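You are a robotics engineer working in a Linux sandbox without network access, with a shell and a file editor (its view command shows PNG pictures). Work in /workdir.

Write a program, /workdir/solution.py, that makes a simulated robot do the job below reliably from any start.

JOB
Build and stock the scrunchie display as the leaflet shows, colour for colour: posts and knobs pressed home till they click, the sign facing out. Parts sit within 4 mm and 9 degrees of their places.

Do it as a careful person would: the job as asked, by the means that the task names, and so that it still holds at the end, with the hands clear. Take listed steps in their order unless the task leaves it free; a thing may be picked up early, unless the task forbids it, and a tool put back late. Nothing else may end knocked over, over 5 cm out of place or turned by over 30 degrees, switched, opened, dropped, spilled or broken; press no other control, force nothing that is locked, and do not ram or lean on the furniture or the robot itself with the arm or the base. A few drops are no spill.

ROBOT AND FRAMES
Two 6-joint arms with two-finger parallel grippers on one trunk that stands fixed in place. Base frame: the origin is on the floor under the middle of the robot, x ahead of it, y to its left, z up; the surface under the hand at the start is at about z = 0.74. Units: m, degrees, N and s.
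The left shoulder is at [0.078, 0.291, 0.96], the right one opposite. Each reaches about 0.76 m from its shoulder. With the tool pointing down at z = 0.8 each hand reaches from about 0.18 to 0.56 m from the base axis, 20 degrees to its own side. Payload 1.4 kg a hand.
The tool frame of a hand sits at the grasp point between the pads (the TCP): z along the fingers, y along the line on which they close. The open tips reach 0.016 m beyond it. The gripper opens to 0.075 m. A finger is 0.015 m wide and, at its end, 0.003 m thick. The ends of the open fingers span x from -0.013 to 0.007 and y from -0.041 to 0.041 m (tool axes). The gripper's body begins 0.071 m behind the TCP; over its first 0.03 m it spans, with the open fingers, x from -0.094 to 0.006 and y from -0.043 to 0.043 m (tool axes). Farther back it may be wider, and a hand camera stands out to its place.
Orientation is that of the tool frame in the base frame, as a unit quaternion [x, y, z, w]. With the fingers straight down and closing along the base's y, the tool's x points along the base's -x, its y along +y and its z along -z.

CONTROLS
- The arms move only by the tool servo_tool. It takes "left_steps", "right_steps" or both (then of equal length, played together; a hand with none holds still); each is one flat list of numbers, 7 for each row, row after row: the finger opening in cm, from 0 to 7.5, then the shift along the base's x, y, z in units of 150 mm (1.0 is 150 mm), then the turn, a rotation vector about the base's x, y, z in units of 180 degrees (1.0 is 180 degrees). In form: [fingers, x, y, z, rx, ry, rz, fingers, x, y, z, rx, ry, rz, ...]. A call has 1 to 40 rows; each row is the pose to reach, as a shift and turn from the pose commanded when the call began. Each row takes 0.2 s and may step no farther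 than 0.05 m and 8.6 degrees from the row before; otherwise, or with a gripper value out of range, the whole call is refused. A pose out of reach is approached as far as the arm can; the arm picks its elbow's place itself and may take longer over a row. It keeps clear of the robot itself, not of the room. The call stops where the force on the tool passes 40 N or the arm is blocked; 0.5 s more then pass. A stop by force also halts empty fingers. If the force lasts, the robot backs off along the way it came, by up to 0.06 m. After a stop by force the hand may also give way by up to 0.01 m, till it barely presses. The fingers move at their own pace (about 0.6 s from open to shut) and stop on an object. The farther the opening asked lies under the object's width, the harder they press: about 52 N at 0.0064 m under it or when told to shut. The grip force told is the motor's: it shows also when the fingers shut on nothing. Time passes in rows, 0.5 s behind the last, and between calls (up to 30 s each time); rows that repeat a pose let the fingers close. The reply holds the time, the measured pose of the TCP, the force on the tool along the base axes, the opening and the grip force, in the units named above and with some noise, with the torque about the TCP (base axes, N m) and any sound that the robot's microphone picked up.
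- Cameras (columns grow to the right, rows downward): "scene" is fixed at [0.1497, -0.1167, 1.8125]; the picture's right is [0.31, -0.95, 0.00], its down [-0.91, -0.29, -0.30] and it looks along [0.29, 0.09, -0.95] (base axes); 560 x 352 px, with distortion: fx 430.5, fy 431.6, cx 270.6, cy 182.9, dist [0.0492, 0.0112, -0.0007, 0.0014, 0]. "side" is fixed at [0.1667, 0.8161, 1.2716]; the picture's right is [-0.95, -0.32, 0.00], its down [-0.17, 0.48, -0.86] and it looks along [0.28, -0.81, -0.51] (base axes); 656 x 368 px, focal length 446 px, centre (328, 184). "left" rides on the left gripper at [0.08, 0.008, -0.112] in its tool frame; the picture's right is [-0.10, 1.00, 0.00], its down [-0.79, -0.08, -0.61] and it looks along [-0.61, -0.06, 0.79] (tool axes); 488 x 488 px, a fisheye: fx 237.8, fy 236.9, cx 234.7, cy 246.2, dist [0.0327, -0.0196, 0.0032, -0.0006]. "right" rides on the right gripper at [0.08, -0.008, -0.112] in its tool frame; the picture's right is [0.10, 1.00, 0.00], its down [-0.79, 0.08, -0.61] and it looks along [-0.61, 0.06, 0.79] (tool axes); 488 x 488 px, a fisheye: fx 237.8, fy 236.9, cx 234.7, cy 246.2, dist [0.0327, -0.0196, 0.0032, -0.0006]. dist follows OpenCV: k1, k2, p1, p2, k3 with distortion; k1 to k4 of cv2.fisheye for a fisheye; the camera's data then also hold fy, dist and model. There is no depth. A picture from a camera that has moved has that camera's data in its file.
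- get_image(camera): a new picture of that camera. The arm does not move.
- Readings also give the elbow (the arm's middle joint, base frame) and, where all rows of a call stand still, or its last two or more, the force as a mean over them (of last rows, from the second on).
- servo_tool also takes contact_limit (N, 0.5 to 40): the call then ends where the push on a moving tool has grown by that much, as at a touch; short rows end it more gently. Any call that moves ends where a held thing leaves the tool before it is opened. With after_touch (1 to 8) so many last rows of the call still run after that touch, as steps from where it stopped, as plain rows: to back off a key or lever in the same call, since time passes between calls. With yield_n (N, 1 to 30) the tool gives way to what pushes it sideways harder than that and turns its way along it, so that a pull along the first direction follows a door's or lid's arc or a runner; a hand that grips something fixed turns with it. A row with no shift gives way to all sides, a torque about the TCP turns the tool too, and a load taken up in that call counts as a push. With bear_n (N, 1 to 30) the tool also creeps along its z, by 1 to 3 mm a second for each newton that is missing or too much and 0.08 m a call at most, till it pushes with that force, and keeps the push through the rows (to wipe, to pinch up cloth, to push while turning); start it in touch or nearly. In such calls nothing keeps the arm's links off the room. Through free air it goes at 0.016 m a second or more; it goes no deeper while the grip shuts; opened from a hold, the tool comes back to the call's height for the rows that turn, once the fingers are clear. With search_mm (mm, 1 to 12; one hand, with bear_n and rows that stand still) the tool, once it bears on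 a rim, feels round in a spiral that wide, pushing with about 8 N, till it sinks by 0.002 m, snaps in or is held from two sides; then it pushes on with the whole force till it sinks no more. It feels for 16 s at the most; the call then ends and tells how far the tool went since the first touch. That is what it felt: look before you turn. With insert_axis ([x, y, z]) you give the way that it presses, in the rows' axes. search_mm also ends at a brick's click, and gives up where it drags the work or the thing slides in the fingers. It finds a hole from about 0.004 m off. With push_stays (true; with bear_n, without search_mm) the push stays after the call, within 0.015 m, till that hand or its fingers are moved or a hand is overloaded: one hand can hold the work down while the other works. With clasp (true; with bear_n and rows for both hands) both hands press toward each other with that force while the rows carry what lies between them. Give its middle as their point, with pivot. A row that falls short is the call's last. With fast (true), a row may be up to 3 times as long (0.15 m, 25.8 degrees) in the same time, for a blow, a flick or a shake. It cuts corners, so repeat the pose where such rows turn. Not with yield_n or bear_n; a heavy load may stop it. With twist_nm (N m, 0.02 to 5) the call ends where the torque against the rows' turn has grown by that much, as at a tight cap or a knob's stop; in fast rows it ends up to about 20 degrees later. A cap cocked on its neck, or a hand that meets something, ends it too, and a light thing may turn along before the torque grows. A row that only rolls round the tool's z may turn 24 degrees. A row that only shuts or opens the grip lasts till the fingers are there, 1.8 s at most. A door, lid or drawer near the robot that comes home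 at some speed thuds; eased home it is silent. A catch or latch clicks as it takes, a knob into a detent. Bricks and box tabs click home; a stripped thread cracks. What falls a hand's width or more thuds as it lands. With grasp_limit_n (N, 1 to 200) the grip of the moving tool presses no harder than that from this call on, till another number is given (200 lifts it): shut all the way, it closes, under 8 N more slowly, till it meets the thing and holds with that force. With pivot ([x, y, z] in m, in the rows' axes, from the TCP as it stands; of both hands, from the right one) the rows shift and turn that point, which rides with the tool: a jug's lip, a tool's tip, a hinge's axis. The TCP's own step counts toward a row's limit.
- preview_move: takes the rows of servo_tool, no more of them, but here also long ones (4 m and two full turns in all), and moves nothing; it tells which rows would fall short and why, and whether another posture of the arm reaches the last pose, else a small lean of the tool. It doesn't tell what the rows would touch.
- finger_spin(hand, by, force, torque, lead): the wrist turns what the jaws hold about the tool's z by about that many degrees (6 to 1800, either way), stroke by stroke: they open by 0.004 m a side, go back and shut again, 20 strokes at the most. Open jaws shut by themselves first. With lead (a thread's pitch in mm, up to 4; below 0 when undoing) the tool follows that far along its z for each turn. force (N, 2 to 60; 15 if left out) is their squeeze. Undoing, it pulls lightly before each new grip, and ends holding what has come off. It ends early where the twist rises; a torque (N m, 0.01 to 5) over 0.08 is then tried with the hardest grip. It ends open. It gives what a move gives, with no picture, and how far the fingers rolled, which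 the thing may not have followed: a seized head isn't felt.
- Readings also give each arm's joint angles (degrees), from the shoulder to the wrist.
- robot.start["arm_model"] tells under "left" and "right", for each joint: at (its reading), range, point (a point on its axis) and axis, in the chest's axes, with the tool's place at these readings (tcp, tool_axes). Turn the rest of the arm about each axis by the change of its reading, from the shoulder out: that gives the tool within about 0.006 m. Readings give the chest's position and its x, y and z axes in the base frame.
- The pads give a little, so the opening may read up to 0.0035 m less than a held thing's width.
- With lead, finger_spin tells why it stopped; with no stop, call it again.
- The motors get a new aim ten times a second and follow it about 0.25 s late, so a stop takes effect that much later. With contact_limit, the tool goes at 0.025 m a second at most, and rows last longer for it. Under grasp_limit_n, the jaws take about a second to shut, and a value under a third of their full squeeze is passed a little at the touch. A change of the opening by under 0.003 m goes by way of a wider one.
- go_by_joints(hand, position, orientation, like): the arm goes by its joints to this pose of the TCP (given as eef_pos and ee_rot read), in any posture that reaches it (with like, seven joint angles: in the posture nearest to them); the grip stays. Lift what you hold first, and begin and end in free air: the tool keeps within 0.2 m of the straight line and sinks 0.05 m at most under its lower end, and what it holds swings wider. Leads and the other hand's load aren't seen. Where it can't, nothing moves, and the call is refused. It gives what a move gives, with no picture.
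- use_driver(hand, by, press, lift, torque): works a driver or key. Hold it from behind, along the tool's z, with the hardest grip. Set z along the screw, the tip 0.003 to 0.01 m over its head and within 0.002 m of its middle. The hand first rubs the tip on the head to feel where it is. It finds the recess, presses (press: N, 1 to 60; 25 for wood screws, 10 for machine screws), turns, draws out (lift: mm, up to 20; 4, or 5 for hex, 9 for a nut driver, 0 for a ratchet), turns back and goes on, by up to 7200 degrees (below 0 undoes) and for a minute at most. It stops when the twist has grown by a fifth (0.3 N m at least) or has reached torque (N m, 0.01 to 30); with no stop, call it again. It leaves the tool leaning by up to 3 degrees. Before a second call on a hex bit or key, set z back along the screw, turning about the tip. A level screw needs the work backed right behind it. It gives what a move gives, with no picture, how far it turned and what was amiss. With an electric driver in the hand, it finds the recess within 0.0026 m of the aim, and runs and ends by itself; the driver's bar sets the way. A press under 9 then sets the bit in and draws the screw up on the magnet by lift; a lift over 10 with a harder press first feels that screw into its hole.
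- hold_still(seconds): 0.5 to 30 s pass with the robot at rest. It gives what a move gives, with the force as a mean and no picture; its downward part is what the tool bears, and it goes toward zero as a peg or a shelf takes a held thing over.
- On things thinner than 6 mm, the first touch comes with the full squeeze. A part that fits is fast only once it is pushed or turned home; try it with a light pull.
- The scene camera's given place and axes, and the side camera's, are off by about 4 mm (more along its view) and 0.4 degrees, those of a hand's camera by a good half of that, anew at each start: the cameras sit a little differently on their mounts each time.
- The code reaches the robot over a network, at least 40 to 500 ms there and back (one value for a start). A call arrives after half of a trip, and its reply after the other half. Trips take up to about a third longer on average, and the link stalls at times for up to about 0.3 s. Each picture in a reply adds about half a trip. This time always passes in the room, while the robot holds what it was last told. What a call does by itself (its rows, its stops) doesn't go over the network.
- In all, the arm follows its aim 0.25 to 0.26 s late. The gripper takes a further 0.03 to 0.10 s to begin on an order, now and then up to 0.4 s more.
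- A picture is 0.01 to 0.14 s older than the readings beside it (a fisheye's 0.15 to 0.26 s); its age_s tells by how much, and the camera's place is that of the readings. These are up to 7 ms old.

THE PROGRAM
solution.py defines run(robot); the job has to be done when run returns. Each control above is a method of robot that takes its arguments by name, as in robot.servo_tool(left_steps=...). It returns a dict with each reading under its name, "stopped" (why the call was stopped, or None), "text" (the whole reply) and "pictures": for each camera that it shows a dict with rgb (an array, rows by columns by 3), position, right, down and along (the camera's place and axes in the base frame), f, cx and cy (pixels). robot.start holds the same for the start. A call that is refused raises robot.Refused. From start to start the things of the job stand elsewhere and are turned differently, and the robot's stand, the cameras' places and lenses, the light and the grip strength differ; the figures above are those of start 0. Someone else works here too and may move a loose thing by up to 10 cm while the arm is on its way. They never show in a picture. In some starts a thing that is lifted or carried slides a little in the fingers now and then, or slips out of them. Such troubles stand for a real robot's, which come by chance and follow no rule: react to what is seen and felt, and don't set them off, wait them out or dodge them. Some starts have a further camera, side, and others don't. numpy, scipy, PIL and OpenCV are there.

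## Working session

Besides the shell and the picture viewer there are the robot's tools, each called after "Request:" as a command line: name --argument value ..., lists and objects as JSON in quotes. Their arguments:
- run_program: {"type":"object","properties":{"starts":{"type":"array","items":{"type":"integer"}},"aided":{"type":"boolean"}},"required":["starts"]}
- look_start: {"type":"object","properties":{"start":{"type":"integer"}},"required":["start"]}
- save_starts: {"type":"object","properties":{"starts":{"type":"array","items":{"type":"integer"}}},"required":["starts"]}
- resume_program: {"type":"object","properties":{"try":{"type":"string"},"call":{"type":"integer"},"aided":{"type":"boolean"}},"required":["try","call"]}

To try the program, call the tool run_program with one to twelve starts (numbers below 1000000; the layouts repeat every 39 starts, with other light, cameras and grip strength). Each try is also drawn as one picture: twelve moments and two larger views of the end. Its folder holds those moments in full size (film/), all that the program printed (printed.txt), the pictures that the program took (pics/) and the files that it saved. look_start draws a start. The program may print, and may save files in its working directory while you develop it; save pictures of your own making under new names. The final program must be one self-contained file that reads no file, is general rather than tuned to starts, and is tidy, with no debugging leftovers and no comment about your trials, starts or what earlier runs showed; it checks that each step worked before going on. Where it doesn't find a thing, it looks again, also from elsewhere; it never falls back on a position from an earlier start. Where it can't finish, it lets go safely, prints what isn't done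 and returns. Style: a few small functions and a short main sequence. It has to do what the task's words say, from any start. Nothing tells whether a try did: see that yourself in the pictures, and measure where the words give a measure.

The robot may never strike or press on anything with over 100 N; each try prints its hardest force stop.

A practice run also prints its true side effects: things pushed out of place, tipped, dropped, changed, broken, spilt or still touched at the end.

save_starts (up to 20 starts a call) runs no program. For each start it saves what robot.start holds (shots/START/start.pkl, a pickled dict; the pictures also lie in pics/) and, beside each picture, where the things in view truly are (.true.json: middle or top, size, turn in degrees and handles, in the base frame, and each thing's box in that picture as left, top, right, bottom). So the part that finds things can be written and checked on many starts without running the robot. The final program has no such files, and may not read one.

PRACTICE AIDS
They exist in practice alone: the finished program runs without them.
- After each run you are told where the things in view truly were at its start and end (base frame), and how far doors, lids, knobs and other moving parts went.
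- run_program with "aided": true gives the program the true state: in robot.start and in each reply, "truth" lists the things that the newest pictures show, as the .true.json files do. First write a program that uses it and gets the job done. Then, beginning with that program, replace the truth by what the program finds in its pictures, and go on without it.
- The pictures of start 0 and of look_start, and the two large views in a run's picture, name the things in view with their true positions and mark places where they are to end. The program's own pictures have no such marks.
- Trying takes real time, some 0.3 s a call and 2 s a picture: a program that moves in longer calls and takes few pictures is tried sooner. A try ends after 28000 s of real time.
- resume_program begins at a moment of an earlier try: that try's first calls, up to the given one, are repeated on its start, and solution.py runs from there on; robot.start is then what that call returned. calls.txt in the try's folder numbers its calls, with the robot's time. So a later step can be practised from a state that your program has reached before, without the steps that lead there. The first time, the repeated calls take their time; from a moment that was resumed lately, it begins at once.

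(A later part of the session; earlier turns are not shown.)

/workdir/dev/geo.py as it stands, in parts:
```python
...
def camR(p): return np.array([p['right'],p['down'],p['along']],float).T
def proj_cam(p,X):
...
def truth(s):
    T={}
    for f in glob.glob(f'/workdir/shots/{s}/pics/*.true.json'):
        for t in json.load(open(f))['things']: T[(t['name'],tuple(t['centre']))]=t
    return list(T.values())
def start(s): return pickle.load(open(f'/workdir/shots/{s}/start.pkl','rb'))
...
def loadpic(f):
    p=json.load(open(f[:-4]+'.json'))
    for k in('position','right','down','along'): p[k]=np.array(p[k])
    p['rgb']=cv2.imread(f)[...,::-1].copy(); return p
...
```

View /workdir/tmp/a.png

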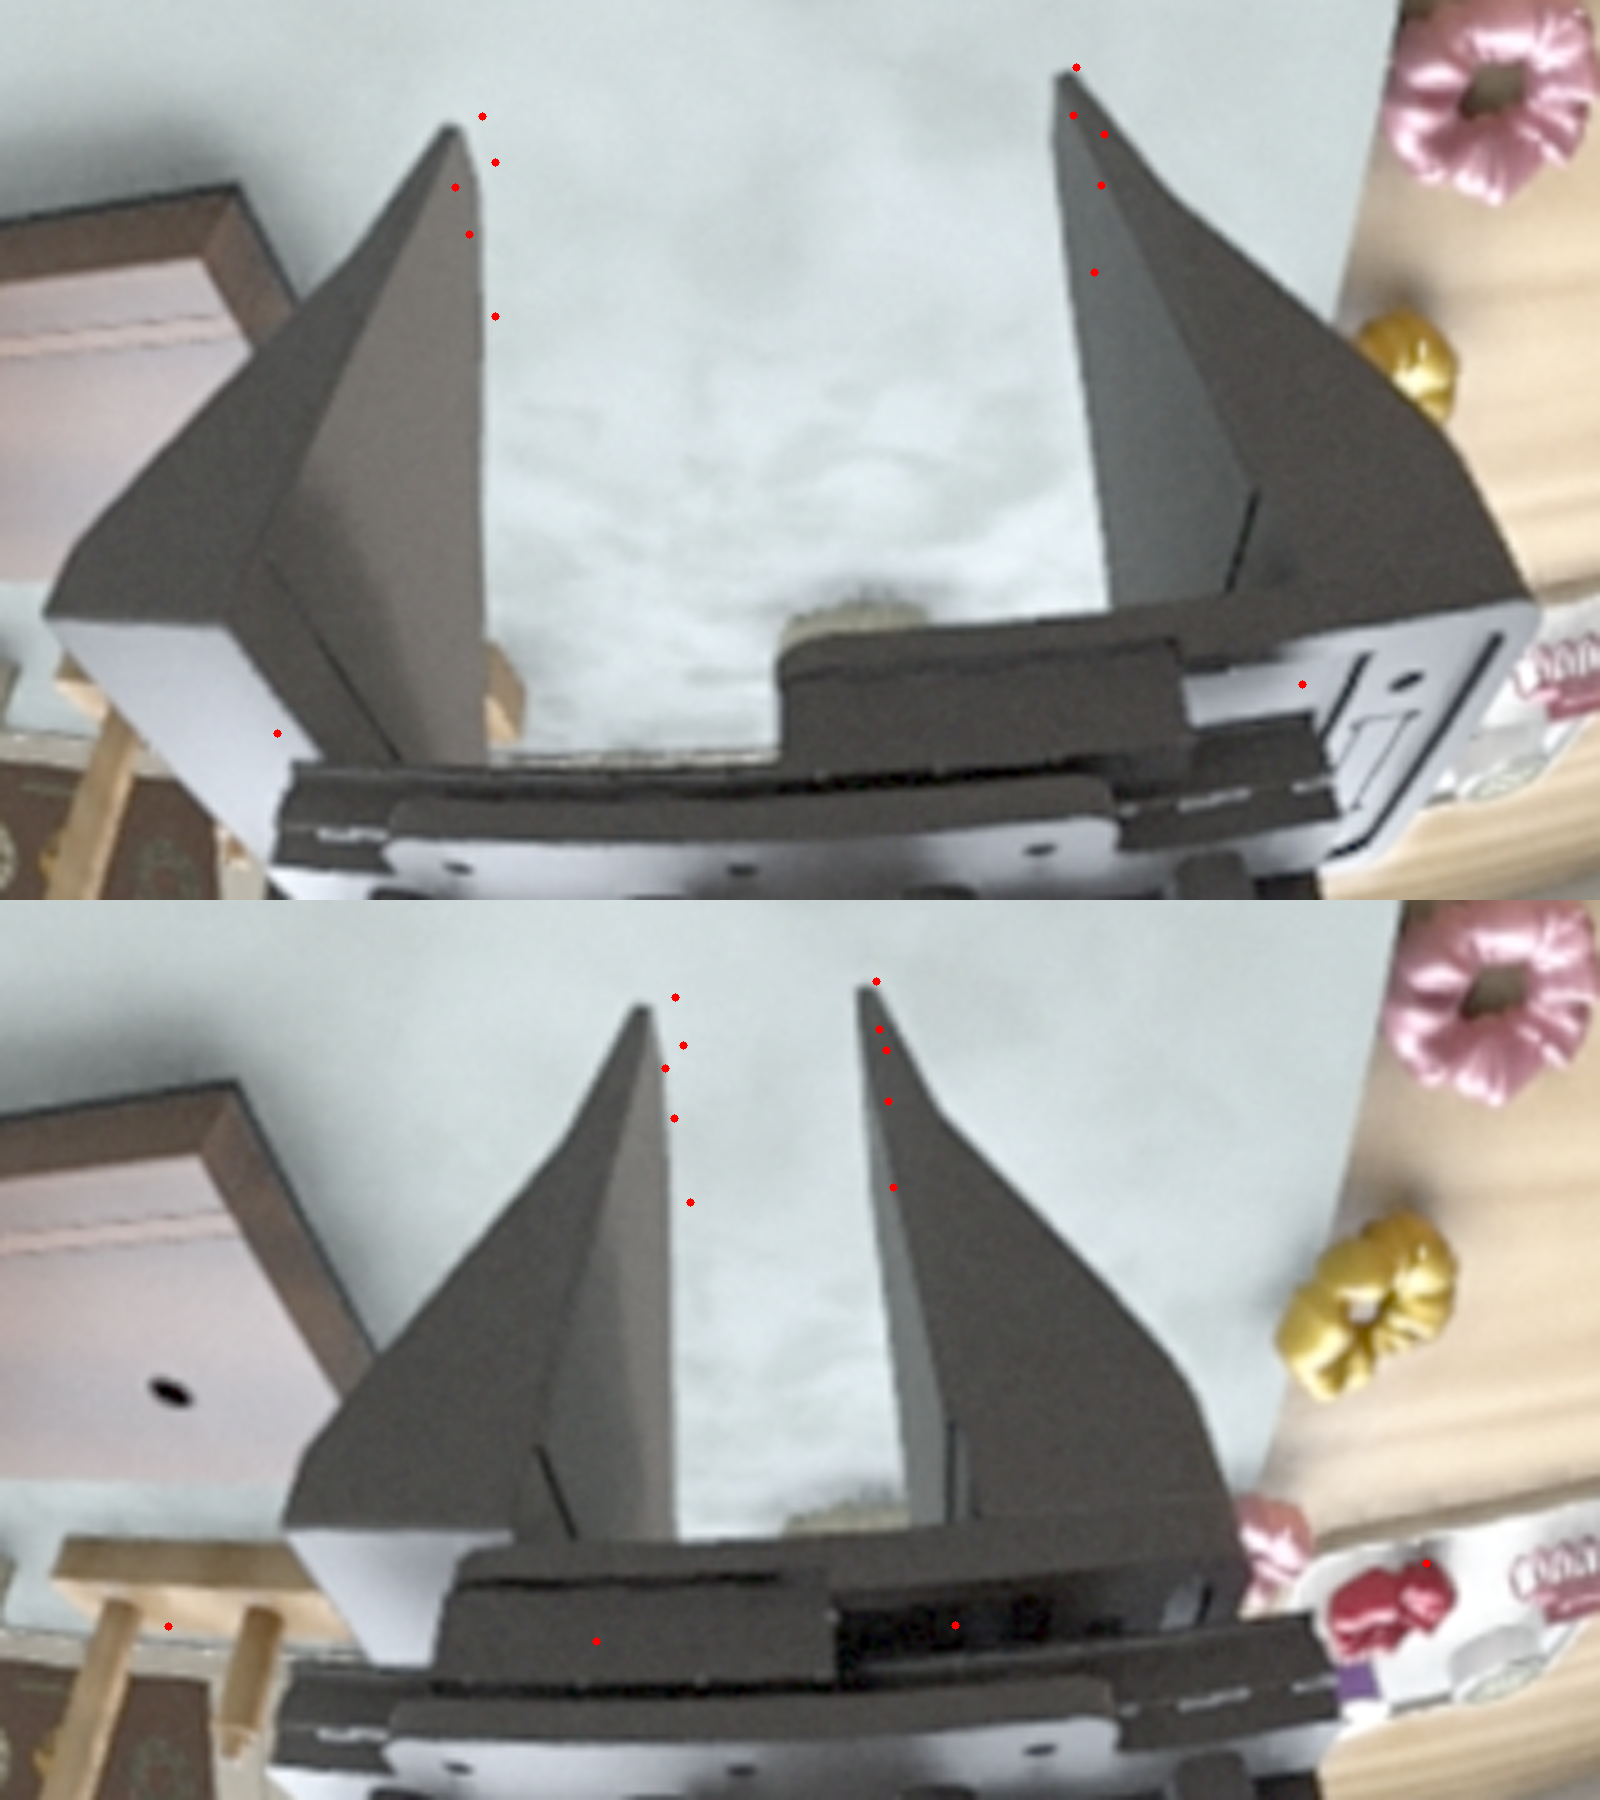

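View /workdir/tmp/b.png

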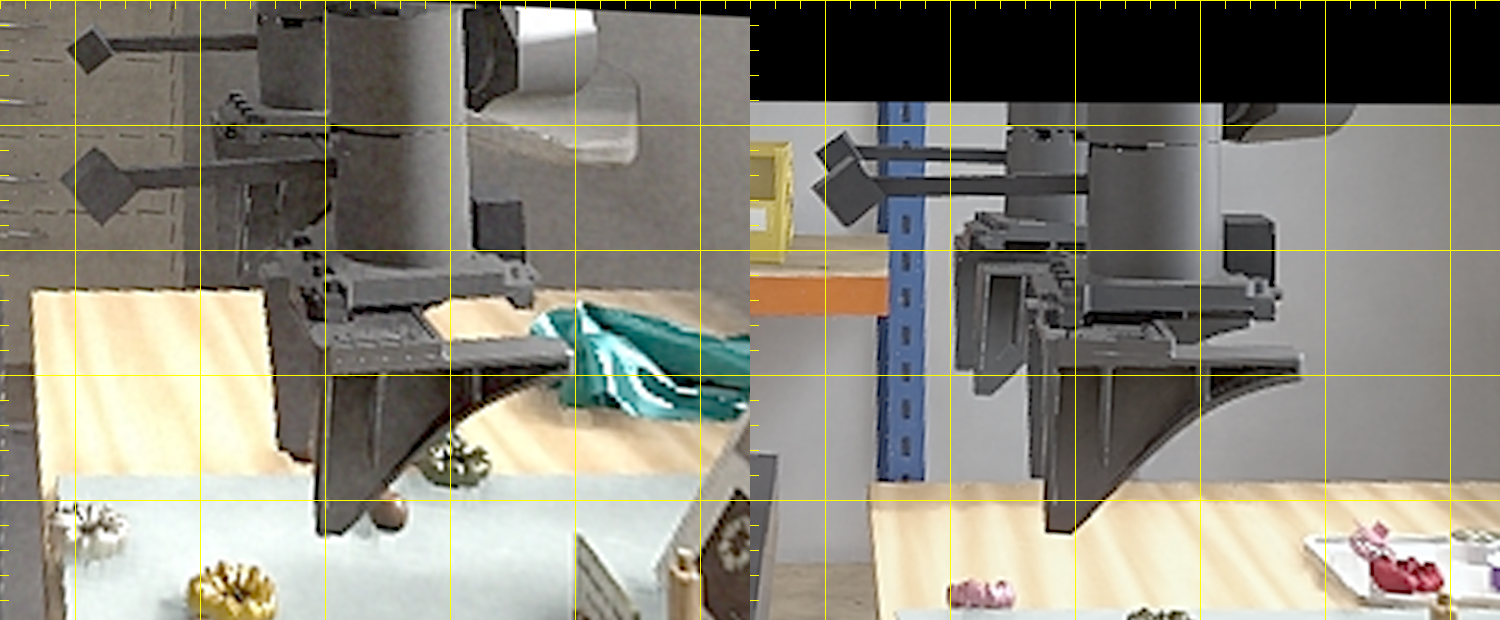

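```bash
cd /workdir/dev; export OMP_NUM_THREADS=1 OPENBLAS_NUM_THREADS=1; cat > t4.py <<'E'
# finger geometry: bundle over the start pictures
from geo import *
from kin import *
from scipy.ndimage import gaussian_filter1d
P=[]
for s in range(40):
    d=start(s)
    for h in('left','right'):
        p=d['pictures'][h]; R=Rot.from_quat(d[h+'_ee_rot']).as_matrix()
        P.append((p,R.T@(p['position']-d[h+'_eef_pos']),R.T@camR(p),0.075,len(P)))
LOG=pickle.load(open('../runs/005_start7/log.pkl','rb'))
for f,w in zip(sorted(glob.glob('../runs/005_start7/pics/*left.png'))[1:4],(.075,.05,.025)):
    P.append((loadpic(f),P[14][1],P[14][2],w,14))
g=np.array([0.003,0.016,0.008,-0.008,0.026,-0.045,-0.018,-0.05,0.006])
def pts(g,w):
    A=np.array([g[8],g[0],g[1]]);B=np.array([g[8],g[2],g[3]]);C=np.array([g[8],g[4],g[5]]);D=np.array([g[6],0,0]);E=np.array([g[7],0,-0.032])
    X=[];T=[];O=[]
    for sg in(-1,1):
        m=np.array([1,sg,1]); o=np.array([0,sg*w/2,0])
        for a,b,ts,out in[(A,B,np.linspace(.15,.85,6),(0,1,0)),(B,C,np.linspace(.1,.8,10),(0,1,0)),(D,E,np.linspace(.1,.7,6),(0,-1,0)),(A*[1,0,1],A,[.4,.6],(1,0,1))]:
            for t in ts: X.append((a+t*(b-a))*m+o); T.append((b-a)*m); O.append(np.array(out)*m)
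    return np.array(X),np.array(T),np.array(O)
M=np.zeros((80,3))
for it,L in enumerate((9,7,5,4,3,2,2,2)):
    rows=[];rhs=[];info=[]
    for p,c,R,w,k in P:
        f=lambda X,m=M[k]:proj_cam(p,(X-c-m)@R)
        X,T,O=pts(g,w); uv=f(X); t=f(X+T*1e-3)-uv; t/=np.linalg.norm(t,axis=1)[:,None]; n=np.c_[t[:,1],-t[:,0]]; n*=np.sign(np.sum(n*(f(X+O*1e-4)-uv),1))[:,None]
        s=np.arange(-L-3,L+3.01,.25); G=(uv[:,None]+s[None,:,None]*n[:,None]).astype(np.float32)
        pr=cv2.remap(p['rgb'].astype(np.float32).mean(2),G[...,0],G[...,1],cv2.INTER_LINEAR); d=gaussian_filter1d(pr,3,axis=1,order=1); d[:,abs(s)>L]=0
        i=np.argmax(d,1); off=s[i]; ok=d.max(1)>3
        J=np.zeros((len(X),9+240))
        for j in range(9): J[:,j]=np.sum(n*(f(pts(g+1e-5*np.eye(9)[j],w)[0])-uv),1)/1e-5
        for j in range(3): J[:,9+3*k+j]=np.sum(n*(f(X,M[k]+1e-5*np.eye(3)[j])-uv),1)/1e-5
        rows.append(J[ok]); rhs.append(off[ok])
    J=np.vstack(rows); r=np.concatenate(rhs); pri=np.r_[np.full(9,1/0.01),np.full(240,1/0.003)]; wt=np.ones(len(r))
    for _ in range(5):
        dx=np.linalg.solve((J*wt[:,None]).T@J+np.diag(pri**2),(J*wt[:,None]).T@r-pri**2*np.r_[np.zeros(9),M.ravel()]); e=r-J@dx; wt=1/(1+(e/(L/5))**2)
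    g+=dx[:9]; M+=dx[9:].reshape(-1,3); print(np.round(g*1000,2),np.median(abs(e)))
print(M.mean(0)*1000,M.std(0)*1000,abs(M).max(0)*1000)
C=np.array([p[1] for p in P[:80]]); print(C[::2].mean(0),C[::2].std(0),C[1::2].mean(0),C[1::2].std(0),(C+M)[::2].std(0))
print(Rot.from_matrix([p[2] for p in P[:80:2]]).mean().as_matrix(),np.degrees((Rot.from_matrix([p[2] for p in P[:80:2]])*Rot.from_matrix(P[0][2]).inv()).as_rotvec().std(0)))
# tilt of rings against their distance from the mat's edge
out=[]
for s in range(39):
    T=truth(s); sp=np.array([t for t in T if t['name']=='short post'][0]['centre']); sg=[t for t in T if t['name']=='name sign'][0]
    u=(sp-sg['centre'])[:2]; u/=np.linalg.norm(u); v=np.array([u[1],-u[0]])
    for t in T:
        r=(np.array(t['centre'])-sp)[:2]; y=r@u+0.04; x=r@v+0.315
        d=abs(y)-0.361
        if t['tilt'] or (('scrun' in t['name'] or 'knob' in t['name']) and (-0.008<d<0.035 or x<0.015)): out.append((round(d,3),round(x,3),t['tilt'],t['centre'][2],s,t['name'][:5]))
for o in sorted(out): print(*o,end=' | ')
E
python3 t4.py
```

```text
[  1.7   11.12   6.32 -14.33  20.02 -47.89 -17.79 -36.05   7.9 ] 0.19795706447051886
[  1.83  12.27   6.47 -13.84  20.57 -47.65 -17.78 -38.21   7.53] 0.14072689577526132
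[  1.81  12.27   6.48 -13.98  20.56 -47.64 -17.81 -38.16   7.54] 0.14907104764666854
[  1.8   12.24   6.47 -14.    20.53 -47.64 -17.88 -38.01   7.55] 0.16881028713468146
[  1.78  12.22   6.46 -14.05  20.5  -47.64 -17.86 -38.01   7.57] 0.056341525381613675
[  1.76  12.14   6.41 -14.07  20.45 -47.65 -17.86 -37.97   7.61] 0.06028415186137876
[  1.75  12.12   6.41 -14.11  20.43 -47.65 -17.86 -37.97   7.63] 0.04466017737028586
[  1.76  12.13   6.41 -14.09  20.43 -47.65 -17.85 -37.98   7.62] 0.04942878070375849
[ 0.      0.2427 -0.    ] [1.7763 1.6302 1.9714] [3.9561 5.5078 7.2531]
[ 0.0795  0.0077 -0.1125] [0.0003 0.0003 0.0002] [ 0.0796 -0.0077 -0.1118] [0.0012 0.0011 0.0002] [0.0017 0.0012 0.0021]
[[-0.0975 -0.7869 -0.6093]
 [ 0.9952 -0.0771 -0.0597]
 [-0.0001 -0.6122  0.7907]] [0.0694 0.0627 0.0669]
-0.321 0.012 0 0.764 37 post  | -0.183 0.004 0 0.764 9 post  | -0.134 0.013 0 0.764 33 post  | -0.008 0.171 0 0.762 12 cream | -0.007 0.329 0 0.762 7 pink  | -0.006 0.11 0 0.762 32 pink  | -0.006 0.183 0 0.764 26 post  | -0.005 0.291 0 0.762 0 green | -0.004 0.073 0 0.762 18 cream | -0.004 0.164 0 0.762 30 cream | -0.003 0.314 0 0.762 3 green | -0.003 0.333 0 0.762 4 green | 0.004 0.055 31 0.76 24 pink  | 0.004 0.288 33 0.76 34 green | 0.005 0.062 31 0.76 21 gold  | 0.005 0.161 29 0.76 14 green | 0.008 0.096 25 0.759 2 cream | 0.008 0.167 26 0.758 36 pink  | 0.008 0.336 26 0.759 24 pink  | 0.009 0.163 25 0.758 10 gold  | 0.009 0.296 11 0.76 16 green | 0.01 0.066 23 0.758 28 pink  | 0.01 0.191 23 0.758 4 green | 0.011 0.016 23 0.757 27 pink  | 0.011 0.017 22 0.758 2 gold  | 0.012 0.131 21 0.757 35 green | 0.012 0.229 22 0.757 32 green | 0.012 0.263 22 0.757 10 gold  | 0.013 0.073 21 0.757 10 cream | 0.013 0.22 21 0.757 7 gold  | 0.014 0.167 20 0.757 9 green | 0.015 0.163 19 0.757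 17 pink  | 0.015 0.331 98 0.753 24 post  | 0.017 0.037 18 0.756 36 green | 0.017 0.18 18 0.756 5 green | 0.017 0.279 98 0.753 36 post  | 0.018 0.268 18 0.756 9 pink  | 0.018 0.293 17 0.756 14 pink  | 0.021 0.076 16 0.756 26 cream | 0.022 0.028 16 0.755 34 cream | 0.022 0.221 16 0.756 6 pink  | 0.022 0.303 98 0.753 35 post  | 0.023 0.056 16 0.755 35 cream | 0.024 0.039 0 0.752 30 post  | 0.024 0.191 0 0.752 22 post  | 0.024 0.29 13 0.755 17 green | 0.025 0.105 8 0.753 4 pink  | 0.025 0.111 12 0.754 5 cream | 0.025 0.115 9 0.753 38 cream | 0.026 0.215 0 0.752 6 post  | 0.027 0.02 0 0.75 16 pink  | 0.027 0.027 0 0.75 19 pink  | 0.027 0.083 0 0.75 5 pink  | 0.027 0.083 0 0.75 30 pink  | 0.027 0.178 0 0.75 21 gold  | 0.027 0.304 0 0.75 26 cream | 0.028 0.13 0 0.75 7 pink  | 0.028 0.178 0 0.75 25 green | 0.028 0.189 0 0.75 7 green | 0.03 0.071 0 0.75 31 cream | 0.031 0.152 0 0.752 19 post  | 0.033 0.096 0 0.75 27 green | 0.033 0.115 0 0.75 24 cream | 
```

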